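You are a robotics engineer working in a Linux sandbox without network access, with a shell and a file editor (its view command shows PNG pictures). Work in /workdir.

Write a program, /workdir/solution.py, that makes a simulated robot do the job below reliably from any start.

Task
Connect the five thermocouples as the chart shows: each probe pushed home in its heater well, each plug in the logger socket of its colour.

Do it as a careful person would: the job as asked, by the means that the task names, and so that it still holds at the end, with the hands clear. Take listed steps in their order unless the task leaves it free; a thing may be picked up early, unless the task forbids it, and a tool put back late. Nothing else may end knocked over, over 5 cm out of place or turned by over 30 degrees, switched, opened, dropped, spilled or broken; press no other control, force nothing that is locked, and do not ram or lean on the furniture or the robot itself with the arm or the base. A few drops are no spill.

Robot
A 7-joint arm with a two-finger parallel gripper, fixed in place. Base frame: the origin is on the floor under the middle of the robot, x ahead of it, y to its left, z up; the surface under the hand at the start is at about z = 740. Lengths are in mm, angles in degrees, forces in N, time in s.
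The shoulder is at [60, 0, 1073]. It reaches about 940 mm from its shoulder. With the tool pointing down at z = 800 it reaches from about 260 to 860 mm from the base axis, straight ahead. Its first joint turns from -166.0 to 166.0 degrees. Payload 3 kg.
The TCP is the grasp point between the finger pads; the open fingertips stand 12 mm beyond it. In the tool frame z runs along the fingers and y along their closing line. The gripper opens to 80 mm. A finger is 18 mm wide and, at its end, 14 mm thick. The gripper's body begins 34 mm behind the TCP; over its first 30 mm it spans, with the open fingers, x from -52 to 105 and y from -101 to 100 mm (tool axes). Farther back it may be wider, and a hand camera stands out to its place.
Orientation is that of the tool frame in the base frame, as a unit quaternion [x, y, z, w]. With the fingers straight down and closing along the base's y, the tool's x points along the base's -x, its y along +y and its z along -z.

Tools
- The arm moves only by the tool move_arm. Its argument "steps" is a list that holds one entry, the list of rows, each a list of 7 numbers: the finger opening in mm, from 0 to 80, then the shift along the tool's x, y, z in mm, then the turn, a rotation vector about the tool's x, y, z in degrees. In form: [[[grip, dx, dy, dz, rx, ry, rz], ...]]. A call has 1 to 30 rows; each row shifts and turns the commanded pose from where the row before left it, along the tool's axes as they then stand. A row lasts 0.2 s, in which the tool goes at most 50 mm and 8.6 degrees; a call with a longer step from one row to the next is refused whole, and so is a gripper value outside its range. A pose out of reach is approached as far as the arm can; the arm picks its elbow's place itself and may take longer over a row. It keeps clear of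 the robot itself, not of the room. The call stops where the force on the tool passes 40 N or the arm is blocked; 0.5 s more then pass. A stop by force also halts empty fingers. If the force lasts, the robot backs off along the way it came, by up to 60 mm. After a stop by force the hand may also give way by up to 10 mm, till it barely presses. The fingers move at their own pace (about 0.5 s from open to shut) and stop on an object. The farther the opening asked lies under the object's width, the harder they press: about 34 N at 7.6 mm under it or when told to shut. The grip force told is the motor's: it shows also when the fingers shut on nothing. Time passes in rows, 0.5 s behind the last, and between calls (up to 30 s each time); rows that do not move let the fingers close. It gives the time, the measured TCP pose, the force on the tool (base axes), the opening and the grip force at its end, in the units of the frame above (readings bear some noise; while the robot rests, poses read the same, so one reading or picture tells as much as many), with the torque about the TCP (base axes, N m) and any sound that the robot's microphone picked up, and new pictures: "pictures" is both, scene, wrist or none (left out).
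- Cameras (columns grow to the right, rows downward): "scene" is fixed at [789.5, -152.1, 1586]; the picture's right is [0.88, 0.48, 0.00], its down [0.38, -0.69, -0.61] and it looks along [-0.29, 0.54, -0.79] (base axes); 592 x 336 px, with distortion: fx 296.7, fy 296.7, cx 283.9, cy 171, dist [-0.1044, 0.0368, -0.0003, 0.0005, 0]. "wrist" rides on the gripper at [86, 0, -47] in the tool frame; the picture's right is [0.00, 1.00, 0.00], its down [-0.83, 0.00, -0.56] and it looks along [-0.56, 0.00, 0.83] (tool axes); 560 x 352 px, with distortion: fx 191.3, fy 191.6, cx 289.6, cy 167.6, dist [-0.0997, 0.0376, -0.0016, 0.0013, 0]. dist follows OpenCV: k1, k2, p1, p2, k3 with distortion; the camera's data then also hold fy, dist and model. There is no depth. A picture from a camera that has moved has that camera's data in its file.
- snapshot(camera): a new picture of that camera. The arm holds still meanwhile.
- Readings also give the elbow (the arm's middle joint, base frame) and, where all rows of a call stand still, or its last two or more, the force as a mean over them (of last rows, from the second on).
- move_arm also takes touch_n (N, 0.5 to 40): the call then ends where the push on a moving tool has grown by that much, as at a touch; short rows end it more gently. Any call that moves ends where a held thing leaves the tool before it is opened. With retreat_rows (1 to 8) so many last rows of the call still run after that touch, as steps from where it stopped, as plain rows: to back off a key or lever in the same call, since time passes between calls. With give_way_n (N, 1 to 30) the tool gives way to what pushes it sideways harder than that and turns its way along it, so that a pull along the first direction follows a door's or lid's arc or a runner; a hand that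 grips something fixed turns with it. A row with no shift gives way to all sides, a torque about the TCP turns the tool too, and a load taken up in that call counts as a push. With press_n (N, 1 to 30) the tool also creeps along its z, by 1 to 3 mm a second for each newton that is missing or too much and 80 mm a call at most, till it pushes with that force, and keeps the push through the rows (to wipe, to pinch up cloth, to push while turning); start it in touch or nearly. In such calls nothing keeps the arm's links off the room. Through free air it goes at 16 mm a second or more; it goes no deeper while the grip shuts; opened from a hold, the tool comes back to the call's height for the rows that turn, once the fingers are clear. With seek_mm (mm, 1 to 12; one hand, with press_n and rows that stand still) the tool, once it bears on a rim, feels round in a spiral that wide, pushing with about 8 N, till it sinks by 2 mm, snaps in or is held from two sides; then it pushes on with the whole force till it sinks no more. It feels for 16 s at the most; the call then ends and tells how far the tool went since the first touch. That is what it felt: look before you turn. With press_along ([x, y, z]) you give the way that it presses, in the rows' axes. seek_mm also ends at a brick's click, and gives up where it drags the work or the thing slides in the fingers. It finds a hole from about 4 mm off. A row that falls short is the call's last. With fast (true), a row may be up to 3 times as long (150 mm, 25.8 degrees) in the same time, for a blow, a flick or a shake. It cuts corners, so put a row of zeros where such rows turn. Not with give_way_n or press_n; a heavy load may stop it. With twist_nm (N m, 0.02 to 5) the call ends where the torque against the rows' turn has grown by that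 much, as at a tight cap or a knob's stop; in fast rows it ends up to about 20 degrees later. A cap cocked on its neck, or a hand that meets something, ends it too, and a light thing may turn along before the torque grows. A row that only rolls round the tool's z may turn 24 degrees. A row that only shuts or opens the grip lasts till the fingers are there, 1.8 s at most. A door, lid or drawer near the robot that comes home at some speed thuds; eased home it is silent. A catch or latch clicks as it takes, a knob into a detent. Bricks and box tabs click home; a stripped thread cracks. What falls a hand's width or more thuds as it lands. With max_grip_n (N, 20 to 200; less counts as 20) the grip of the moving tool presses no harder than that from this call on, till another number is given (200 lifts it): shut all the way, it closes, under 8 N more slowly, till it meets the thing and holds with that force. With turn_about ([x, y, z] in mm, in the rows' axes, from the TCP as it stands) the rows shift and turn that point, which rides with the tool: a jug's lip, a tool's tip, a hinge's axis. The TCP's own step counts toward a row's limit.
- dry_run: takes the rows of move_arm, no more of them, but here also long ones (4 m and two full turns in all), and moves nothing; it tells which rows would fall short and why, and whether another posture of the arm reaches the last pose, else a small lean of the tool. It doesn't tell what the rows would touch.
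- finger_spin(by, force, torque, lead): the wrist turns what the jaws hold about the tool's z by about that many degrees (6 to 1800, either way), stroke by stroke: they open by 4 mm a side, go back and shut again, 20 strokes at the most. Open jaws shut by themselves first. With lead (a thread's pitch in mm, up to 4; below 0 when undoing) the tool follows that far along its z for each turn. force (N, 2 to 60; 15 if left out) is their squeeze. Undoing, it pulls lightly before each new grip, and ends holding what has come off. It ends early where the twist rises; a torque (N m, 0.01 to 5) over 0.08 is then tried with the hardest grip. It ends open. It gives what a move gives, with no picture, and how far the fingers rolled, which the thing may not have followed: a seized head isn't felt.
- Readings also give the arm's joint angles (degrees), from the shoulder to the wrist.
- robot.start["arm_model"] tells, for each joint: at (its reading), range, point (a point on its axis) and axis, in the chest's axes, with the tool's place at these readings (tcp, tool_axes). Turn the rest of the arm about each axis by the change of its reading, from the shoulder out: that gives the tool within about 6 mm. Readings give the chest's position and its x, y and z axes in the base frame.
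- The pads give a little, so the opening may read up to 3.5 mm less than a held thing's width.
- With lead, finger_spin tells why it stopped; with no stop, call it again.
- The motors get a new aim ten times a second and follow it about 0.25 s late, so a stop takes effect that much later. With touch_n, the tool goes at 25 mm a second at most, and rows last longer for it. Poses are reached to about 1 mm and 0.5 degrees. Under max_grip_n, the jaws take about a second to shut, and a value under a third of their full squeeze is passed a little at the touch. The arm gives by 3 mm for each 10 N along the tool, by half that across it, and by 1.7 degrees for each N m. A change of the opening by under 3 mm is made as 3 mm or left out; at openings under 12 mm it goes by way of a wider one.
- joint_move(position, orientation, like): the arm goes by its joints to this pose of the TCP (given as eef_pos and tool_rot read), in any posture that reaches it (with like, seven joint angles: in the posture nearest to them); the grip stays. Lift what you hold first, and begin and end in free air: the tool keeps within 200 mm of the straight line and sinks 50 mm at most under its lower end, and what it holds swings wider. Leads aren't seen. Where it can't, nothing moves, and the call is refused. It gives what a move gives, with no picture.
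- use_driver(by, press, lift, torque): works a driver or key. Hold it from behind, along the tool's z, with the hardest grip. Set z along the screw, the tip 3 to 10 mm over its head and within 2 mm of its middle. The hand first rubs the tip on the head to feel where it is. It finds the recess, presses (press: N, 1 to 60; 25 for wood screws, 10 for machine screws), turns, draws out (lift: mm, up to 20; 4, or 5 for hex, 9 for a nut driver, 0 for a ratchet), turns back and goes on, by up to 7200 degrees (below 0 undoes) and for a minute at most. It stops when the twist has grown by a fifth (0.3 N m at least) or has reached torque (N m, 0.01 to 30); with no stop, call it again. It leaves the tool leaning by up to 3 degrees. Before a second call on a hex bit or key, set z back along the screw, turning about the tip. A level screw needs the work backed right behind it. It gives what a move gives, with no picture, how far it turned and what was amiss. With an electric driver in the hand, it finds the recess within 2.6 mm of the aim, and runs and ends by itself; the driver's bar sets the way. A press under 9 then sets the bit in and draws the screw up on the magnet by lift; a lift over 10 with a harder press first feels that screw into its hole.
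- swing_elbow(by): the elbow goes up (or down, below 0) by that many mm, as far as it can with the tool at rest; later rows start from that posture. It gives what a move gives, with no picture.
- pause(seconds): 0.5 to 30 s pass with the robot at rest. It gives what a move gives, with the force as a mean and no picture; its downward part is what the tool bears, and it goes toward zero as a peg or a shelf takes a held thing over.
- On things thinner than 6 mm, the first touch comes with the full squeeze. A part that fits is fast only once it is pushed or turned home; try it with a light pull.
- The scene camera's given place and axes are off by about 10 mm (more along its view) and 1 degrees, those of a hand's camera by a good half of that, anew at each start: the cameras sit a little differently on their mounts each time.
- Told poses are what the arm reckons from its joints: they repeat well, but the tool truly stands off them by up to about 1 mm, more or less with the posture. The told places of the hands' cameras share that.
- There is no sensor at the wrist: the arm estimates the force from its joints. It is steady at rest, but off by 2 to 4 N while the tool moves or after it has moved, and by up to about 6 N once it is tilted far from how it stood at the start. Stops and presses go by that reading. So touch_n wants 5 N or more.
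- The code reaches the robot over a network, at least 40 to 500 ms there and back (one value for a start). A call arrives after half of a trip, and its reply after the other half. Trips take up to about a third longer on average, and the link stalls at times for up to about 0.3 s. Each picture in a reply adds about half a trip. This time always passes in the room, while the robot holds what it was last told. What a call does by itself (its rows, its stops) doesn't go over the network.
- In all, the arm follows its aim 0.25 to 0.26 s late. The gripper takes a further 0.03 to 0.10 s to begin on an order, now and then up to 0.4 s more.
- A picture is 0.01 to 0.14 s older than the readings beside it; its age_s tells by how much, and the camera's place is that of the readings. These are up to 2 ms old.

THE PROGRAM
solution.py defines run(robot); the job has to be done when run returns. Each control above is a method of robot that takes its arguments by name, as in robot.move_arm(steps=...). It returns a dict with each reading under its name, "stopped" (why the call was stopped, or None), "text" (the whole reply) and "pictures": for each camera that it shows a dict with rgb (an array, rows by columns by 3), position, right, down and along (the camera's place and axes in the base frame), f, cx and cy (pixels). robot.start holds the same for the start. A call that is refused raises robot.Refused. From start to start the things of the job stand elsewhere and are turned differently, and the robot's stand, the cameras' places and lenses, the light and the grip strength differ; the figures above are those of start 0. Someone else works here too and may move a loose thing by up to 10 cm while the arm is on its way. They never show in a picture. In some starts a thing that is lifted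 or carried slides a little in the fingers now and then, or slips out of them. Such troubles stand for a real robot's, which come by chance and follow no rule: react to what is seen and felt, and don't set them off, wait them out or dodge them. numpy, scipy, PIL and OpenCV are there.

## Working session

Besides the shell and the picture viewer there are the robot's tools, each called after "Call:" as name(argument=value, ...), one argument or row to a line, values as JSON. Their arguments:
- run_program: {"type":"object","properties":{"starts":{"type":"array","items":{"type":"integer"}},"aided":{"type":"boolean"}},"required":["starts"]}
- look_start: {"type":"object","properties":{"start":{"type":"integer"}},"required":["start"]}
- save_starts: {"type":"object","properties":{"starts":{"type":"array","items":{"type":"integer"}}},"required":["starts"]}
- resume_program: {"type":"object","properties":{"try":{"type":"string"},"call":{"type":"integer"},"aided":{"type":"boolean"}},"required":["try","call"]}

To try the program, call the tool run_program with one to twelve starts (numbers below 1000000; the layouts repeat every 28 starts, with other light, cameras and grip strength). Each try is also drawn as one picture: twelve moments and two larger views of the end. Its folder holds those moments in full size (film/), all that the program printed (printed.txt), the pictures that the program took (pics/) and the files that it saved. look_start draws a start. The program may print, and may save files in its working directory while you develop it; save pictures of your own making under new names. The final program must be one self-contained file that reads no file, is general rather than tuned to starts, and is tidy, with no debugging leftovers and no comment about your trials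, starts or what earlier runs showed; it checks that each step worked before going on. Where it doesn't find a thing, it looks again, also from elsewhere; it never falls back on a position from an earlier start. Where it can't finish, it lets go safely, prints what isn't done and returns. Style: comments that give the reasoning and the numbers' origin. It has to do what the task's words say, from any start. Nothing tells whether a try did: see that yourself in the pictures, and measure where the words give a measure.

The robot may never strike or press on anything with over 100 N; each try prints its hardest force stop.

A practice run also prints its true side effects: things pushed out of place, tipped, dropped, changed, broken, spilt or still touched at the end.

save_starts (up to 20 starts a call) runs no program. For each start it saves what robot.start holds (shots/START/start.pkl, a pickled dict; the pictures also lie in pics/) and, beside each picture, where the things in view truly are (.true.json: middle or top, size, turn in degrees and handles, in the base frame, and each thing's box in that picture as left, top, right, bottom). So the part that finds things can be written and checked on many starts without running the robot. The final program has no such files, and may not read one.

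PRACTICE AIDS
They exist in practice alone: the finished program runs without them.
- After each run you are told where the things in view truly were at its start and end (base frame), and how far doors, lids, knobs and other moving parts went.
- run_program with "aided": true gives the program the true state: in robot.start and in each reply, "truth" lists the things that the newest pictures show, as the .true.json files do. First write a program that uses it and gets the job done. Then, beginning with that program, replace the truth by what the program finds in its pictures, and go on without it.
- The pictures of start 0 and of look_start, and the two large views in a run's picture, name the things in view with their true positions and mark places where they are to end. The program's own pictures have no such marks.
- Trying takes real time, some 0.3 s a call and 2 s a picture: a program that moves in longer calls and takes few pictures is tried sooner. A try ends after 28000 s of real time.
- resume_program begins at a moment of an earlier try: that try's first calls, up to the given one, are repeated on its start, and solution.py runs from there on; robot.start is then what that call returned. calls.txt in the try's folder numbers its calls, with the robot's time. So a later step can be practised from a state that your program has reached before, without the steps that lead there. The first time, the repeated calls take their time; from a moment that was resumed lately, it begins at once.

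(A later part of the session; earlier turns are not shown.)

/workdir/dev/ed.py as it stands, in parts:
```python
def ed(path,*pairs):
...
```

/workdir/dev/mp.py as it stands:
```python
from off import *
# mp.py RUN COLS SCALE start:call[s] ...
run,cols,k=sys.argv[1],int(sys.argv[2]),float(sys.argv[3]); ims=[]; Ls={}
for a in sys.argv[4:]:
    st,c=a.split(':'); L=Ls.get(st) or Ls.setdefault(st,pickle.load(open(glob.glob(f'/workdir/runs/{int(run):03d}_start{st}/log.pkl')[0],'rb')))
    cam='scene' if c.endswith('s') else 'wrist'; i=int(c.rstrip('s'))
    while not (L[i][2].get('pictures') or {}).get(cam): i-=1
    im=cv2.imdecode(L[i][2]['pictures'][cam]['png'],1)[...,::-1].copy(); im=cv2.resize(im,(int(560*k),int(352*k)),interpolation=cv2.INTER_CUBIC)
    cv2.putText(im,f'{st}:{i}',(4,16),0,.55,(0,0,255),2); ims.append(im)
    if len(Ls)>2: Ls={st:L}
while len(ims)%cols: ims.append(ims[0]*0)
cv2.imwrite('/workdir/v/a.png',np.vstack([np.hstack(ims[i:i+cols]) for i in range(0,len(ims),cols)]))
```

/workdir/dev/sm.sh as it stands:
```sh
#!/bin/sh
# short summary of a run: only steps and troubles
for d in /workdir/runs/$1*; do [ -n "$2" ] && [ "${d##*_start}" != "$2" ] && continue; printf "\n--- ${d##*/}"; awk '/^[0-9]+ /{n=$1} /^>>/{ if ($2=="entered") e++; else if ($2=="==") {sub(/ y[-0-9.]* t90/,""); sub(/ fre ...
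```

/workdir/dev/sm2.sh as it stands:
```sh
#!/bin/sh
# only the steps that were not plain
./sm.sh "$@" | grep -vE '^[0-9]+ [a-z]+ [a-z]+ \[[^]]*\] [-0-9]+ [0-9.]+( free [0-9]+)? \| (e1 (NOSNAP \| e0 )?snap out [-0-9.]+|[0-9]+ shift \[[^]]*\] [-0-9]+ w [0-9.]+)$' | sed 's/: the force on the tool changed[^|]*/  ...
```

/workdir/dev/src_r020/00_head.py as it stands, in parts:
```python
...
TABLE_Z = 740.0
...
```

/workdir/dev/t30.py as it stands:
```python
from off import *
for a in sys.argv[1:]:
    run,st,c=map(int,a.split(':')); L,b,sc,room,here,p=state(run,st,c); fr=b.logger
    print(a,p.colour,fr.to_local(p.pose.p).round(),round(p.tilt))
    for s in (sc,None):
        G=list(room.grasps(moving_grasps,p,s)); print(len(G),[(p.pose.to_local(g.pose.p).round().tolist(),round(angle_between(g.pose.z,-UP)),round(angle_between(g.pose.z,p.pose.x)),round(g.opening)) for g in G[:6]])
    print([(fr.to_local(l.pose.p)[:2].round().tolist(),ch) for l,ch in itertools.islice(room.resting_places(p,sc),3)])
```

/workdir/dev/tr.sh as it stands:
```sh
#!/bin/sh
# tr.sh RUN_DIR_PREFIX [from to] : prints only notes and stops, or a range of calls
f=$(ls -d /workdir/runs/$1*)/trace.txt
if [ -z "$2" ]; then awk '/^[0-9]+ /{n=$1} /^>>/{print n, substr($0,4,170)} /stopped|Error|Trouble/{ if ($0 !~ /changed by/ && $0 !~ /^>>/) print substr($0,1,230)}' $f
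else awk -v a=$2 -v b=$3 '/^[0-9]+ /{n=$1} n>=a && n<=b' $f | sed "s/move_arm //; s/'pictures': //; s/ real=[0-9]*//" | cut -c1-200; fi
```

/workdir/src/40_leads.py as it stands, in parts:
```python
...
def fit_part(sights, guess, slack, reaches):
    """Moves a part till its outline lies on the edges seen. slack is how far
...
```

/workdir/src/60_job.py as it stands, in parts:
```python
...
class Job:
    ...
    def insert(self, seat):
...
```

```bash
cd /workdir/dev && cp src_r020/40_leads.py ../src/40_leads.py && cat > /tmp/e.py <<'E'
import sys; sys.path.insert(0,'/workdir/dev')
from ed import ed
ed('40', '''        return fit_part(self.sights, part, (3, 3, 3, 3 * roll, 15, 5), (2, 1.5))
''', '''        for _ in range(2):
            part = fit_part(self.sights, part, (4, 4, 4, 3 * roll, 20, 6), (3, 2, 1.5))
        return part
''')
ed('50', '''    """The surface at about this height, not counting a cable or two on it."""''',
'''    """The surface at about this height, not counting a cable or two on it.
    In mid-air it is put 3 mm lower, as a height is no surer than that."""''',
'return max(height, TABLE_Z)', 'return max(height - 3, TABLE_Z)')
E
python3 /tmp/e.py && timeout 300 python3 t30.py 20:25:287 20:24:244 18:3:244 18:4:214 | cut -c1-300 && ./build.sh
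```

```text
20:25:287 orange [-14. 132.  32.] 21
39 [([17.0, -0.0, 3.0], 0, 69, 24), ([17.0, -0.0, 3.0], 0, 69, 24), ([18.0, -0.0, 6.0], 20, 89, 24), ([18.0, -0.0, 6.0], 20, 89, 24), ([19.0, -0.0, 7.0], 38, 107, 24), ([17.0, -0.0, 3.0], 0, 69, 31)]
39 [([17.0, -0.0, 3.0], 0, 69, 24), ([17.0, -0.0, 3.0], 0, 69, 24), ([18.0, -0.0, 6.0], 20, 89, 24), ([18.0, -0.0, 6.0], 20, 89, 24), ([19.0, -0.0, 7.0], 38, 107, 24), ([17.0, -0.0, 3.0], 0, 69, 31)]
[([-80.0, 260.0], np.float64(30.0)), ([-80.0, 260.0], np.float64(15.0)), ([-80.0, 260.0], np.float64(0.0))]
20:24:244 black [-49. 118.  27.] 27
39 [([-2.0, -0.0, 3.0], 0, 63, 38), ([-2.0, -0.0, 3.0], 0, 63, 38), ([-3.0, -0.0, 6.0], 0, 63, 38), ([-3.0, -0.0, 6.0], 0, 63, 38), ([16.0, -0.0, 3.0], 0, 63, 24), ([16.0, -0.0, 3.0], 0, 63, 24)]
39 [([-2.0, -0.0, 3.0], 0, 63, 38), ([-2.0, -0.0, 3.0], 0, 63, 38), ([-3.0, -0.0, 6.0], 0, 63, 38), ([-3.0, -0.0, 6.0], 0, 63, 38), ([16.0, -0.0, 3.0], 0, 63, 24), ([16.0, -0.0, 3.0], 0, 63, 24)]
[([-120.0, 220.0], np.float64(0.0)), ([-100.0, 240.0], np.float64(0.0)), ([-120.0, 220.0], np.float64(15.0))]
18:3:244 orange [-43. 115.  31.] 42
2 [([9.0, 9.0, 10.0], 32, 124, 53), ([9.0, 9.0, 10.0], 32, 124, 53)]
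2 [([9.0, 9.0, 10.0], 32, 124, 53), ([9.0, 9.0, 10.0], 32, 124, 53)]
[([-100.0, 140.0], np.float64(0.0)), ([-100.0, 140.0], np.float64(-15.0)), ([-120.0, 120.0], np.float64(-60.0))]
18:4:214 orange [-27. 160.  19.] 17
61 [([-1.0, -0.0, 3.0], 0, 73, 31), ([-1.0, -0.0, 3.0], 0, 73, 31), ([-1.0, -0.0, 3.0], 0, 73, 38), ([-1.0, -0.0, 3.0], 0, 73, 38), ([-2.0, -0.0, 6.0], 0, 73, 31), ([-2.0, -0.0, 6.0], 0, 73, 31)]
61 [([-1.0, -0.0, 3.0], 0, 73, 31), ([-1.0, -0.0, 3.0], 0, 73, 31), ([-1.0, -0.0, 3.0], 0, 73, 38), ([-1.0, -0.0, 3.0], 0, 73, 38), ([-2.0, -0.0, 6.0], 0, 73, 31), ([-2.0, -0.0, 6.0], 0, 73, 31)]
[([-120.0, 260.0], np.float64(15.0)), ([-120.0, 240.0], np.float64(-15.0)), ([-120.0, 260.0], np.float64(30.0))]
```

Call:
run_program(
  starts=[16,25,6,5,10,11,12,14],
  aided=true,
)

```text
start 16: the program ran to its end; ended at 1238 s after 458 calls; force stops 0; side effects: none; picture: runs/021_start16/film.png
truly, at the start (base frame, mm): yellow thermocouple lead middle [777.0, 242.0, 742.0]; thermocouple plug middle [853.0, 356.0, 746.0], turned -48.0 degrees; thermocouple probe middle [887.0, 327.0, 747.0], turned -48.0 degrees; black thermocouple lead middle [281.0, 442.0, 742.0]; thermocouple plug middle [399.0, 511.0, 746.0], turned -51.0 degrees; thermocouple probe middle [375.0, 548.0, 747.0], turned -51.0 degrees; blue thermocouple lead middle [160.0, 605.0, 742.0]; thermocouple plug middle [275.0, 678.0, 746.0], turned -49.0 degrees; thermocouple probe middle [250.0, 715.0, 747.0], turned -49.0 degrees; purple thermocouple lead middle [602.0, 189.0, 742.0]; thermocouple plug middle [706.0, 278.0, 746.0], turned -59.0 degrees; thermocouple probe middle [733.0, 243.0, 747.0], turned -59.0 degrees; orange thermocouple lead middle [387.0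, 650.0, 742.0]; thermocouple plug middle [504.0, 720.0, 746.0], turned -50.0 degrees; thermocouple probe middle [480.0, 757.0, 747.0], turned -50.0 degrees
truly, at the end (base frame, mm): yellow thermocouple lead middle [562.0, 373.0, 808.0]; thermocouple plug middle [467.0, 430.0, 776.0], turned -44.0 degrees; thermocouple probe middle [668.0, 439.0, 837.0], turned 1.0 degrees; black thermocouple lead middle [494.0, 487.0, 803.0]; thermocouple plug middle [500.0, 397.0, 776.0], turned -45.0 degrees; thermocouple probe middle [579.0, 529.0, 837.0], turned -106.0 degrees; blue thermocouple lead middle [580.0, 391.0, 820.0]; thermocouple plug middle [533.0, 364.0, 776.0], turned -45.0 degrees; thermocouple probe middle [698.0, 410.0, 837.0], turned 138.0 degrees; purple thermocouple lead middle [582.0, 388.0, 832.0]; thermocouple plug middle [567.0, 331.0, 776.0], turned -45.0 degrees; thermocouple probe middle [609.0, 499.0, 837.0], turned 135.0 degrees; orange thermocouple lead middle [555.0, 392.0, 815.0]; thermocouple plug middle [600.0, 297.0, 776.0], turned -45.0 degrees; thermocouple probe middle [638.0, 469.0, 837.0], turned -97.0 degrees
>> All five thermocouples are connected. real 2035

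start 25: the program ran to its end; ended at 1020 s after 394 calls; force stops 0; side effects: none; picture: runs/021_start25/film.png
truly, at the start (base frame, mm): yellow thermocouple lead middle [738.0, 150.0, 742.0]; thermocouple plug middle [747.0, 286.0, 746.0], turned -13.0 degrees; thermocouple probe middle [791.0, 281.0, 747.0], turned -13.0 degrees; black thermocouple lead middle [298.0, 577.0, 742.0]; thermocouple plug middle [406.0, 656.0, 746.0], turned -49.0 degrees; thermocouple probe middle [382.0, 693.0, 747.0], turned -49.0 degrees; blue thermocouple lead middle [169.0, 673.0, 744.0]; thermocouple plug middle [257.0, 777.0, 746.0], turned -32.0 degrees; thermocouple probe middle [222.0, 803.0, 747.0], turned -35.0 degrees; purple thermocouple lead middle [643.0, 246.0, 742.0]; thermocouple plug middle [688.0, 374.0, 746.0], turned -29.0 degrees; thermocouple probe middle [729.0, 358.0, 747.0], turned -29.0 degrees; orange thermocouple lead middle [140.0, 615.0, 743.0]; thermocouple plug middle [275.0, 623.0, 746.0], turned -77.0 degrees; thermocouple probe middle [272.0, 668.0, 747.0], turned -77.0 degrees
truly, at the end (base frame, mm): yellow thermocouple lead middle [499.0, 441.0, 810.0]; thermocouple plug middle [396.0, 500.0, 776.0], turned -44.0 degrees; thermocouple probe middle [598.0, 510.0, 837.0], turned -7.0 degrees; black thermocouple lead middle [426.0, 566.0, 795.0]; thermocouple plug middle [429.0, 468.0, 776.0], turned -45.0 degrees; thermocouple probe middle [509.0, 599.0, 837.0], turned 136.0 degrees; blue thermocouple lead middle [476.0, 482.0, 812.0]; thermocouple plug middle [462.0, 435.0, 776.0], turned -47.0 degrees; thermocouple probe middle [627.0, 480.0, 837.0], turned 108.0 degrees; purple thermocouple lead middle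 [556.0, 430.0, 827.0]; thermocouple plug middle [496.0, 401.0, 776.0], turned -45.0 degrees; thermocouple probe middle [538.0, 569.0, 837.0], turned 135.0 degrees; orange thermocouple lead middle [516.0, 467.0, 828.0]; thermocouple plug middle [529.0, 368.0, 776.0], turned -45.0 degrees; thermocouple probe middle [568.0, 540.0, 837.0], turned -46.0 degrees
>> All five thermocouples are connected. real 1921

start 6: the program ran to its end; ended at 1370 s after 425 calls; force stops 0; side effects: none; picture: runs/021_start6/film.png
truly, at the start (base frame, mm): yellow thermocouple lead middle [710.0, 232.0, 742.0]; thermocouple plug middle [806.0, 332.0, 746.0], turned -58.0 degrees; thermocouple probe middle [833.0, 297.0, 747.0], turned -58.0 degrees; black thermocouple lead middle [256.0, 401.0, 742.0]; thermocouple plug middle [340.0, 510.0, 746.0], turned -29.0 degrees; thermocouple probe middle [304.0, 535.0, 747.0], turned -29.0 degrees; blue thermocouple lead middle [215.0, 701.0, 742.0]; thermocouple plug middle [335.0, 766.0, 746.0], turned -53.0 degrees; thermocouple probe middle [312.0, 804.0, 747.0], turned -53.0 degrees; purple thermocouple lead middle [581.0, 162.0, 742.0]; thermocouple plug middle [638.0, 286.0, 746.0], turned -34.0 degrees; thermocouple probe middle [677.0, 266.0, 747.0], turned -34.0 degrees; orange thermocouple lead middle [306.0, 594.0, 742.0]; thermocouple plug middle [435.0, 638.0, 746.0], turned -62.0 degrees; thermocouple probe middle [419.0, 679.0, 747.0], turned -62.0 degrees
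truly, at the end (base frame, mm): yellow thermocouple lead middle [500.0, 372.0, 812.0]; thermocouple plug middle [396.0, 430.0, 776.0], turned -45.0 degrees; thermocouple probe middle [597.0, 439.0, 837.0], turned -14.0 degrees; black thermocouple lead middle [424.0, 487.0, 806.0]; thermocouple plug middle [429.0, 397.0, 776.0], turned -45.0 degrees; thermocouple probe middle [508.0, 528.0, 837.0], turned -125.0 degrees; blue thermocouple lead middle [516.0, 390.0, 825.0]; thermocouple plug middle [463.0, 364.0, 776.0], turned -45.0 degrees; thermocouple probe middle [627.0, 410.0, 837.0], turned 139.0 degrees; purple thermocouple lead middle [528.0, 380.0, 825.0]; thermocouple plug middle [496.0, 331.0, 776.0], turned -45.0 degrees; thermocouple probe middle [538.0, 499.0, 837.0], turned 130.0 degrees; orange thermocouple lead middle [492.0, 385.0, 816.0]; thermocouple plug middle [529.0, 298.0, 776.0], turned -45.0 degrees; thermocouple probe middle [568.0, 469.0, 837.0], turned 10.0 degrees
>> All five thermocouples are connected. real 2155

start 5: the program ran to its end; ended at 1042 s after 322 calls; force stops 0; side effects: none; picture: runs/021_start5/film.png
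truly, at the start (base frame, mm): yellow thermocouple lead middle [575.0, 83.0, 742.0]; thermocouple plug middle [687.0, 160.0, 746.0], turned -64.0 degrees; thermocouple probe middle [711.0, 123.0, 747.0], turned -64.0 degrees; black thermocouple lead middle [302.0, 444.0, 742.0]; thermocouple plug middle [394.0, 545.0, 746.0], turned -33.0 degrees; thermocouple probe middle [360.0, 573.0, 747.0], turned -33.0 degrees; blue thermocouple lead middle [119.0, 630.0, 742.0]; thermocouple plug middle [237.0, 698.0, 746.0], turned -51.0 degrees; thermocouple probe middle [214.0, 735.0, 747.0], turned -51.0 degrees; purple thermocouple lead middle [451.0, 83.0, 739.0]; thermocouple plug middle [540.0, 186.0, 746.0], turned -50.0 degrees; thermocouple probe middle [573.0, 156.0, 747.0], turned -50.0 degrees; orange thermocouple lead middle [122.0, 468.0, 742.0]; thermocouple plug middle [240.0, 537.0, 746.0], turned -51.0 degrees; thermocouple probe middle [216.0, 574.0, 747.0], turned -51.0 degrees
truly, at the end (base frame, mm): yellow thermocouple lead middle [462.0, 349.0, 815.0]; thermocouple plug middle [361.0, 395.0, 776.0], turned -45.0 degrees; thermocouple probe middle [562.0, 404.0, 837.0], turned 132.0 degrees; black thermocouple lead middle [393.0, 457.0, 791.0]; thermocouple plug middle [394.0, 362.0, 776.0], turned -45.0 degrees; thermocouple probe middle [473.0, 493.0, 837.0], turned 137.0 degrees; blue thermocouple lead middle [480.0, 369.0, 827.0]; thermocouple plug middle [427.0, 328.0, 776.0], turned -45.0 degrees; thermocouple probe middle [592.0, 374.0, 837.0], turned 135.0 degrees; purple thermocouple lead middle [430.0, 394.0, 822.0]; thermocouple plug middle [461.0, 295.0, 776.0], turned -45.0 degrees; thermocouple probe middle [503.0, 463.0, 837.0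], turned 136.0 degrees; orange thermocouple lead middle [464.0, 348.0, 821.0]; thermocouple plug middle [494.0, 262.0, 776.0], turned -45.0 degrees; thermocouple probe middle [532.0, 433.0, 837.0], turned 135.0 degrees
>> All five thermocouples are connected. real 1544

start 10: the program ran to its end; ended at 947 s after 302 calls; force stops 0; side effects: none; picture: runs/021_start10/film.png
truly, at the start (base frame, mm): yellow thermocouple lead middle [822.0, 17.0, 742.0]; thermocouple plug middle [833.0, 153.0, 746.0], turned -14.0 degrees; thermocouple probe middle [877.0, 148.0, 747.0], turned -14.0 degrees; black thermocouple lead middle [413.0, 431.0, 742.0]; thermocouple plug middle [507.0, 531.0, 746.0], turned -34.0 degrees; thermocouple probe middle [473.0, 559.0, 747.0], turned -34.0 degrees; blue thermocouple lead middle [256.0, 581.0, 742.0]; thermocouple plug middle [343.0, 686.0, 746.0], turned -31.0 degrees; thermocouple probe middle [308.0, 712.0, 747.0], turned -31.0 degrees; purple thermocouple lead middle [667.0, 172.0, 742.0]; thermocouple plug middle [777.0, 253.0, 746.0], turned -63.0 degrees; thermocouple probe middle [801.0, 216.0, 747.0], turned -63.0 degrees; orange thermocouple lead middle [301.0, 518.0, 742.0]; thermocouple plug middle [421.0, 583.0, 746.0], turned -53.0 degrees; thermocouple probe middle [398.0, 621.0, 747.0], turned -53.0 degrees
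truly, at the end (base frame, mm): yellow thermocouple lead middle [641.0, 384.0, 813.0]; thermocouple plug middle [538.0, 430.0, 776.0], turned -45.0 degrees; thermocouple probe middle [739.0, 440.0, 837.0], turned 129.0 degrees; black thermocouple lead middle [567.0, 495.0, 798.0]; thermocouple plug middle [571.0, 397.0, 776.0], turned -45.0 degrees; thermocouple probe middle [650.0, 528.0, 837.0], turned 136.0 degrees; blue thermocouple lead middle [658.0, 401.0, 825.0]; thermocouple plug middle [604.0, 364.0, 776.0], turned -45.0 degrees; thermocouple probe middle [768.0, 410.0, 837.0], turned 136.0 degrees; purple thermocouple lead middle [697.0, 359.0, 826.0]; thermocouple plug middle [637.0, 331.0, 776.0], turned -45.0 degrees; thermocouple probe middle [680.0, 499.0, 837.0], turned 134.0 degrees; orange thermocouple lead middle [647.0, 389.0, 820.0]; thermocouple plug middle [671.0, 297.0, 776.0], turned -45.0 degrees; thermocouple probe middle [709.0, 469.0, 837.0], turned 140.0 degrees
>> All five thermocouples are connected. real 1467

start 11: the program ran to its end; ended at 1547 s after 534 calls; force stops 0; side effects: none; picture: runs/021_start11/film.png
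truly, at the start (base frame, mm): yellow thermocouple lead middle [565.0, 130.0, 742.0]; thermocouple plug middle [659.0, 229.0, 746.0], turned -53.0 degrees; thermocouple probe middle [690.0, 198.0, 747.0], turned -53.0 degrees; black thermocouple lead middle [256.0, 416.0, 742.0]; thermocouple plug middle [304.0, 544.0, 746.0], turned -12.0 degrees; thermocouple probe middle [262.0, 557.0, 747.0], turned -12.0 degrees; blue thermocouple lead middle [47.0, 613.0, 742.0]; thermocouple plug middle [159.0, 692.0, 746.0], turned -46.0 degrees; thermocouple probe middle [132.0, 727.0, 747.0], turned -46.0 degrees; purple thermocouple lead middle [517.0, 262.0, 742.0]; thermocouple plug middle [628.0, 342.0, 746.0], turned -64.0 degrees; thermocouple probe middle [652.0, 304.0, 747.0], turned -64.0 degrees; orange thermocouple lead middle [274.0, 621.0, 742.0]; thermocouple plug middle [402.0, 671.0, 746.0], turned -55.0 degrees; thermocouple probe middle [381.0, 710.0, 747.0], turned -55.0 degrees
truly, at the end (base frame, mm): yellow thermocouple lead middle [434.0, 399.0, 793.0]; thermocouple plug middle [361.0, 466.0, 776.0], turned -45.0 degrees; thermocouple probe middle [461.0, 495.0, 822.0], turned -160.0 degrees; black thermocouple lead middle [389.0, 522.0, 804.0]; thermocouple plug middle [394.0, 432.0, 776.0], turned -45.0 degrees; thermocouple probe middle [473.0, 564.0, 837.0], turned -125.0 degrees; blue thermocouple lead middle [481.0, 449.0, 830.0]; thermocouple plug middle [427.0, 399.0, 776.0], turned -45.0 degrees; thermocouple probe middle [592.0, 445.0, 837.0], turned 139.0 degrees; purple thermocouple lead middle [426.0, 463.0, 821.0]; thermocouple plug middle [460.0, 366.0, 776.0], turned -45.0 degrees; thermocouple probe middle [503.0, 534.0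, 837.0], turned 137.0 degrees; orange thermocouple lead middle [448.0, 432.0, 815.0]; thermocouple plug middle [494.0, 333.0, 776.0], turned -45.0 degrees; thermocouple probe middle [532.0, 504.0, 837.0], turned 170.0 degrees
>> Not home: yellow probe real 2827

start 12: the program ran to its end; ended at 1087 s after 389 calls; force stops 0; side effects: none; picture: runs/021_start12/film.png
truly, at the start (base frame, mm): yellow thermocouple lead middle [782.0, 29.0, 742.0]; thermocouple plug middle [790.0, 165.0, 746.0], turned -12.0 degrees; thermocouple probe middle [834.0, 161.0, 747.0], turned -12.0 degrees; black thermocouple lead middle [334.0, 420.0, 742.0]; thermocouple plug middle [435.0, 512.0, 746.0], turned -38.0 degrees; thermocouple probe middle [406.0, 542.0, 747.0], turned -42.0 degrees; blue thermocouple lead middle [233.0, 538.0, 742.0]; thermocouple plug middle [287.0, 663.0, 746.0], turned -14.0 degrees; thermocouple probe middle [246.0, 678.0, 747.0], turned -14.0 degrees; purple thermocouple lead middle [756.0, 190.0, 742.0]; thermocouple plug middle [794.0, 321.0, 746.0], turned -25.0 degrees; thermocouple probe middle [836.0, 307.0, 747.0], turned -25.0 degrees; orange thermocouple lead middle [365.0, 554.0, 742.0]; thermocouple plug middle [487.0, 617.0, 746.0], turned -54.0 degrees; thermocouple probe middle [465.0, 655.0, 747.0], turned -54.0 degrees
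truly, at the end (base frame, mm): yellow thermocouple lead middle [569.0, 380.0, 813.0]; thermocouple plug middle [467.0, 431.0, 776.0], turned -45.0 degrees; thermocouple probe middle [668.0, 439.0, 837.0], turned -4.0 degrees; black thermocouple lead middle [497.0, 496.0, 797.0]; thermocouple plug middle [500.0, 397.0, 776.0], turned -45.0 degrees; thermocouple probe middle [579.0, 529.0, 837.0], turned 136.0 degrees; blue thermocouple lead middle [588.0, 398.0, 828.0]; thermocouple plug middle [533.0, 364.0, 776.0], turned -45.0 degrees; thermocouple probe middle [698.0, 410.0, 837.0], turned 138.0 degrees; purple thermocouple lead middle [597.0, 380.0, 828.0]; thermocouple plug middle [566.0, 331.0, 776.0], turned -45.0 degrees; thermocouple probe middle [609.0, 499.0, 837.0], turned 136.0 degrees; orange thermocouple lead middle [557.0, 374.0, 810.0]; thermocouple plug middle [600.0, 298.0, 776.0], turned -45.0 degrees; thermocouple probe middle [638.0, 469.0, 837.0], turned -94.0 degrees
>> All five thermocouples are connected. real 1929

start 14: the program ran to its end; ended at 2054 s after 747 calls; force stops 1, the hardest at 43 N; side effects: none; picture: runs/021_start14/film.png
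truly, at the start (base frame, mm): yellow thermocouple lead middle [544.0, 26.0, 742.0]; thermocouple plug middle [601.0, 150.0, 746.0], turned -34.0 degrees; thermocouple probe middle [641.0, 129.0, 747.0], turned -34.0 degrees; black thermocouple lead middle [275.0, 497.0, 742.0]; thermocouple plug middle [368.0, 600.0, 746.0], turned -29.0 degrees; thermocouple probe middle [332.0, 625.0, 747.0], turned -29.0 degrees; blue thermocouple lead middle [130.0, 748.0, 742.0]; thermocouple plug middle [263.0, 778.0, 746.0], turned -68.0 degrees; thermocouple probe middle [251.0, 821.0, 747.0], turned -68.0 degrees; purple thermocouple lead middle [530.0, 255.0, 742.0]; thermocouple plug middle [654.0, 315.0, 746.0], turned -77.0 degrees; thermocouple probe middle [668.0, 273.0, 747.0], turned -77.0 degrees; orange thermocouple lead middle [155.0, 599.0, 742.0]; thermocouple plug middle [278.0, 657.0, 746.0], turned -56.0 degrees; thermocouple probe middle [258.0, 696.0, 747.0], turned -56.0 degrees
truly, at the end (base frame, mm): yellow thermocouple lead middle [428.0, 387.0, 814.0]; thermocouple plug middle [326.0, 430.0, 776.0], turned -45.0 degrees; thermocouple probe middle [527.0, 439.0, 837.0], turned -12.0 degrees; black thermocouple lead middle [358.0, 461.0, 805.0]; thermocouple plug middle [358.0, 396.0, 776.0], turned -45.0 degrees; thermocouple probe middle [438.0, 528.0, 837.0], turned 135.0 degrees; blue thermocouple lead middle [254.0, 408.0, 750.0]; thermocouple plug middle [392.0, 364.0, 776.0], turned -46.0 degrees; thermocouple probe middle [218.0, 454.0, 747.0], turned -74.0 degrees; purple thermocouple lead middle [446.0, 371.0, 814.0]; thermocouple plug middle [425.0, 330.0, 776.0], turned -45.0 degrees; thermocouple probe middle [467.0, 498.0, 837.0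], turned -66.0 degrees; orange thermocouple lead middle [421.0, 385.0, 817.0]; thermocouple plug middle [458.0, 297.0, 776.0], turned -45.0 degrees; thermocouple probe middle [497.0, 469.0, 837.0], turned 135.0 degrees
>> Not home: black plug, blue probe real 3308
```

```bash
cd /workdir/dev && grep -h '>> well' ../runs/021*/trace.txt | grep -v ' 0 False' ; sed -i 's/ && \$2!="inspect")/ \&\& $2!="inspect" \&\& !($2=="well" \&\& $5=="0"))/' sm.sh; ./sm2.sh 021
```

```text
>> well orange yellow 20 [-24.  -9.  29.]
>> well purple orange 345 [-17.  -2.  30.]
>> well orange yellow 16 [-22.  -9.  28.]
>> well purple orange 74 [-23.  -9.  29.]
>> well orange yellow 16 [-22.  -9.  31.]
>> well blue yellow 157 [-15.   8.  25.]
>> well purple orange 356 [-14.  -4.  28.]
>> well blue yellow 122 [-23.   8.  31.]
>> well orange yellow 3 [-21.  -9.  29.]
>> well blue yellow 125 [-20.   8.  27.]
>> well purple orange 235 [-22.   1.  32.]

--- 021_start10
21 black plug [33 185 6] 11 0.83 | 26 shift [-80 120 6] 0 w 34 | 31 black plug: stopped in row 6: the held thing left the tool; the commanded pos
159 yellow probe [-6 -285 7] -61 0.91 | e4 snap out -0.2
231 purple probe [10 -240 7] -18 0.92 | e4 snap out 0.5
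279 black probe [1 259 7] 17 0.88 | e1 snap out -0.2 out -0.5 | 302 All five thermocouples are connected.
--- 021_start11
41 black plug [-89 255 7] 72 0.83 | e2 NOSNAP | e0 NOSNAP | e8 snap out 0.5
86 black park [-30 221 7] 34 0.89 gap 2 | 91 shift [-100 300 7] 15 w 14.0
227 blue probe [-40 375 7] 56 0.89 | e1 snap out -0.2 | 246 well orange yellow 20 [-24 -9 29] | e0 NOSNAP | e0 NOSNAP out 2.2 | 261 orange probe: the fingers did not get all the way down
304 orange probe [-117 140 7] 17 0.91 | e1 snap out -0.2 | 328 well purple orange 345 [-17 -2 30] | 332 purple probe: the fingers did not get all the way down
377 black probe [-91 284 7] 62 0.87 | e1 NOSNAP | e0 snap out 2.5 | e0 snap out -0.8 out 9 | e0 NOSNAP | e0 NOSNAP out None out None out None | 425 yellow probe: it is not in its seat
434 yellow probe [71 6 83] -51 0.9 free 18 y-100 t104 | 439 shift [-60 180 7] 0 w 14 | 445 yellow probe: stopped in row 10 
458 yellow probe [72 22 85] -40 0.8 free 65 y-88 t106 | 463 shift [-40 200 7] 0 w 14 | 469 yellow probe: stopped in row 6 
487 yellow probe [75 27 82] -43 0.81 free 65 y-102 t114 | 492 shift [20 220 7] 0 w 14 | 498 yellow probe: stopped in row 7 
511 yellow probe [65 35 69] 170 0.53 T[-41 5 2] y-144 t120 | 516 shift [0 200 7] 75 w 14 | 522 yellow probe: stopped in row 6 | 534 Not home: yellow probe
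--- 021_start12
55 black park [8 215 7] 4 0.8 gap 3 | 60 shift [60 320 7] 15 w 14.0
75 purple plug [139 -216 6] 19 0.88 | 78 shift [-20 -220 6] 15 w 25 | 83 purple plug: the fingers are 26.9 mm apart
216 blue probe [-24 370 7] 63 0.9 | e1 snap out 0 | 233 well orange yellow 16 [-22 -9 28] | e0 NOSNAP | e0 NOSNAP out 0 | e0 NOSNAP | e0 NOSNAP out -0.5 | e0 snap out -0.5
308 orange probe [-82 144 7] -1 0.91 | e1 snap out -0.2 | 326 well purple orange 74 [-23 -9 29] | e0 snap out 0.8
364 black probe [57 315 7] 27 0.86 | e1 snap out 0 out -0.2 | 389 All five thermocouples are connected.
--- 021_start14
57 black park [108 216 7] 37 0.87 gap 26
111 orange park [56 247 7] 56 0.91 gap 5 | 116 shift [-100 260 7] 15 w 14.0
192 blue probe [94 327 7] 50 0.91 | 201 blue probe: stopped in row 9 | 211 well orange yellow 16 [-22 -9 31] | e0 NOSNAP | e0 NOSNAP out -0.5 | e0 NOSNAP | e0 NOSNAP out 9 | 237 orange probe: the fingers did not get all the way do
342 blue probe [92 327 7] 49 0.85 y5 t87 | 347 shift [120 300 7] 0 w 14.0
360 blue probe [119 297 7] 50 0.82 y6 t83 | 365 shift [160 300 7] 0 w 14.0
378 blue probe [156 295 7] 39 0.87 y-5 t89 | 383 shift [100 320 7] 0 w 14.0
396 blue probe [101 315 7] 42 0.87 y-3 t89 | 401 shift [60 340 7] 0 w 14.0
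414 blue probe [63 333 7] 48 0.87 y3 t89 | 419 shift [120 320 7] 0 w 14.0
432 blue probe [122 315 7] 52 0.87 y7 t89 | 437 shift [80 340 7] 0 w 14 out 1.5 | 457 black plug: the fingers did not get all the way down out None out -2.2 | e0 NOSNAP | e0 NOSNAP out None out None out None | 474 yellow probe: it
485 yellow probe [112 -49 98] -64 0.92 y122 t85 | 490 shift [-60 180 7] 0 w 14.0
524 blue probe [83 335 7] 58 0.87 y13 t89 | 529 shift [140 320 7] 0 w 14.0
542 blue probe [137 315 7] 50 0.89 | 551 blue probe: stopped in row 4 
566 blue probe [138 313 7] 56 0.91 | 575 blue probe: stopped in row 5 | 595 black plug: the fingers did not get all the way down out 1 out -0.8
604 blue probe [137 312 7] 67 0.89 y-160 t87 | 613 blue probe: stopped in row 3 | 615 while laying it back: stopped in row 18 
625 blue probe [133 229 7] 143 0.79 free 168 T[3 0 3] y-79 t95 | 630 shift [60 300 7] 0 w 14.0
643 blue probe [72 296 7] 161 0.79 T[4 -1 4] y-61 t96 | 648 shift [0 300 7] 0 w 14 | 650 blue probe: it is not where it was seen
656 blue probe [71 296 7] 161 0.8 T[3 -1 4] y-61 t96 | 661 shift [0 280 7] 15 w 14.0
676 blue probe [2 283 7] -177 0.82 T[1 -1 3] y-39 t95 | 681 shift [-60 260 7] 0 w 14.0
698 blue probe [-56 259 7] 5 0.84 T[-29 1 0] | 703 shift [-40 220 7] -30 w 14.0
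716 blue probe [-38 220 7] -26 0.84 T[-30 1 0] | 721 shift [-60 180 7] 0 w 14 out 0.5 | 741 black plug: the fingers did not get all the way down out -0.5 | 747 Not home: black plug, blue probe
--- 021_start16
37 black park [-8 240 7] 11 0.85 gap 3 | 42 shift [-100 300 7] 0 w 14.0
75 purple plug [-77 -99 6] -5 0.84 | e1 NOSNAP | e0 NOSNAP | e10 NOSNAP | e0 snap out 1.0
124 purple park [26 -224 7] -9 0.88 gap 3 | 129 shift [20 -340 7] 0 w 14.0
142 orange plug [216 272 6] -5 0.83 | e3 snap out 0.0
182 yellow plug [204 -233 6] -3 0.82 | 183 tow [105 -235 12] [-60 -1 0]
194 yellow plug [148 -213 6] -4 0.85 | 195 tow [30 -223 12] [-60 -5 0]
298 yellow probe [-79 -142 7] -3 0.88 | e1 snap out -0.5 | 315 well blue yellow 157 [-15 8 25] | e0 snap out -0.2
370 orange probe [-77 180 7] 20 0.88 | e1 snap out -0.2 | 388 well purple orange 356 [-14 -4 28] | e0 snap out 0.2
427 black probe [-98 296 7] 45 0.84 | e1 snap out 2.2 | e0 snap out -0.8 | 458 All five thermocouples are connected.
--- 021_start25
198 yellow probe [-59 -140 7] 11 0.92 | e1 snap out -0.5 | 215 well blue yellow 122 [-23 8 31] | e0 snap out -0.2
250 orange probe [-22 134 35] 98 0.91 y-167 t57 | 255 shift [-60 260 7] 0 w 14.0
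290 purple probe [106 -242 7] -6 0.93 | e13 snap out 0.2
367 black probe [119 279 7] 19 0.88 | e2 snap out -0.5 out -0.2 | 394 All five thermocouples are connected.
--- 021_start5
21 black plug [113 174 7] -3 0.46 T[1 3 -1] | 25 shift [100 280 7] 0 w 34 | 26 black plug: it is not where it was seen
67 black park [99 218 7] 9 0.88 gap 47
103 orange park [-15 273 7] 66 0.92 gap 4 | 108 shift [-120 260 7] 30 w 14.0
199 blue probe [49 343 7] 57 0.9 | e1 snap out 0 | 216 well orange yellow 3 [-21 -9 29]
298 black probe [100 256 7] 17 0.86 | e1 snap out -0.5 | 322 All five thermocouples are connected.
--- 021_start6
55 black park [-19 229 7] 17 0.88 free 0 gap 3 | 60 shift [-100 260 7] 60 w 14.0
109 purple park [57 -223 7] 9 0.92 gap 3 | 114 shift [60 -340 7] 0 w 14.0
164 orange park [109 209 7] 36 0.92 gap 35
221 yellow probe [-79 -261 11] -88 0.92 y-135 t84 | 226 shift [-60 -180 7] 105 w 14.0
239 yellow probe [-57 -180 7] -11 0.91 | e1 snap out -0.2 | 256 well blue yellow 125 [-20 8 27] | e0 snap out -0.5
329 orange probe [-115 102 7] -25 0.92 | e1 snap out -0.5 | 346 well purple orange 235 [-22 1 32] | e0 NOSNAP | e0 NOSNAP out 0.2 | e0 snap out -0.5
394 black probe [-99 261 7] 68 0.87 | e1 snap out 4.5 | e0 snap out -0.5 | 425 All five thermocouples are connected.
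```

```bash
cd /workdir/dev && ./tr.sh 021_start11 246 263 | sed 's/t=[0-9.]* //' | cut -c1-175; rm -f ../v/a.png; python3 mp.py 21 4 0.85 11:246 11:247 11:250 11:252 11:254 11:256 11:257 11:263 12:237 12:239 12:241 12:243 14:215 14:217 14:219 14:221
```

```text
246 n=6 {'wrist'} p=[454.5, 512.2, 962.2] F=[0.3, -0.6, 0.5] w=79.9 q=[51, 23, 0, 103, 0, 53, 7]  
>> well orange yellow 20 [-24.  -9.  29.]
247 n=6 {'both'} p=[562.0, 476.0, 924.3] F=[1.1, 0.4, -0.5] w=25.2 q=[44, 33, 0, 92, 0, 54, -1]  
248 n=8 {'touch_n': 12} p=[561.0, 475.4, 887.5] F=[0.4, -0.2, 0.2] w=25.2 q=[43, 36, 0, 93, 0, 50, -1]  
249 n=8 {'touch_n': 9} p=[562.1, 475.5, 869.0] F=[0.3, -0.1, 0.2] w=25.2 q=[43, 38, 0, 93, 0, 48, -1]  
250 n=1 {'both'} p=[562.5, 475.6, 868.6] F=[1.5, 0.1, 0.0] w=13.3 q=[43, 38, 0, 92, 0, 48, -1]  
251 n=10 {'both'} p=[561.6, 474.6, 880.6] F=[3.1, 2.8, -14.0] w=14.1 q=[43, 37, 0, 93, 0, 50, -1]  
252 n=22 {'both', 'twist_nm': 1.0} p=[561.7, 476.5, 893.5] F=[-2.6, 0.8, -7.2] w=12.9 q=[58, 37, -18, 92, 14, 51, 90] pop 
253 n=30 {'touch_n': 22} p=[562.5, 477.1, 893.7] F=[-4.2, -2.1, -0.3] w=12.9 q=[58, 38, -18, 92, 14, 51, 90]  stopped in row 11: the force on the tool changed by as much as wa
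>> pushed 25.1 [ 0.3  1.5 -4.5] 
254 n=30 {'touch_n': 35} p=[562.5, 478.5, 891.1] F=[-4.3, -4.1, 1.1] w=13.3 q=[58, 38, -18, 91, 14, 52, 90]  stopped in row 17: the force on the tool changed by as much as was
>> pushed 22.5 [-1.1  0.1 -5.9] 
255 n=1 {} p=[561.8, 478.1, 891.9] F=[0.3, -0.2, -1.5] w=25.2 q=[58, 38, -18, 91, 14, 52, 90]  
256 n=7 {'both'} p=[563.1, 478.5, 944.0] F=[0.0, -0.8, 0.2] w=25.2 q=[58, 34, -18, 90, 12, 57, 91]  
257 n=24 {'both'} p=[526.9, 440.8, 900.0] F=[2.5, -0.5, -0.7] w=25.2 q=[35, 28, 8, 131, 3, -24, -7]  
>> out 2.2 T[-23   1   0] y98.0 t3
258 n=11 {'both'} p=[561.5, 475.8, 923.8] F=[0.9, 0.1, 0.6] w=25.2 q=[47, 34, -4, 92, 3, 54, -3]  
259 n=8 {'touch_n': 12} p=[561.9, 475.3, 887.4] F=[-0.3, -0.2, 0.8] w=25.2 q=[47, 36, -4, 93, 3, 50, -3]  
260 n=8 {'touch_n': 9} p=[562.8, 477.1, 878.0] F=[2.2, 0.6, 3.6] w=25.2 q=[47, 38, -4, 92, 3, 49, -3]  stopped in row 8: the force on the tool changed by as much as was aske
261 n=1 {} p=[561.9, 476.0, 878.0] F=[2.3, 0.6, 3.4] w=25.2 q=[47, 37, -4, 93, 3, 49, -3]  
>> orange probe: the fingers did not get all the way down
262 n=1 {} p=[561.8, 476.0, 878.0] F=[2.2, 0.4, 3.4] w=25.2 q=[47, 37, -4, 93, 3, 49, -3]  
263 n=7 {'both'} p=[562.3, 474.8, 931.4] F=[-0.1, -1.3, -1.7] w=25.2 q=[46, 33, -4, 92, 2, 54, -3]  
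```

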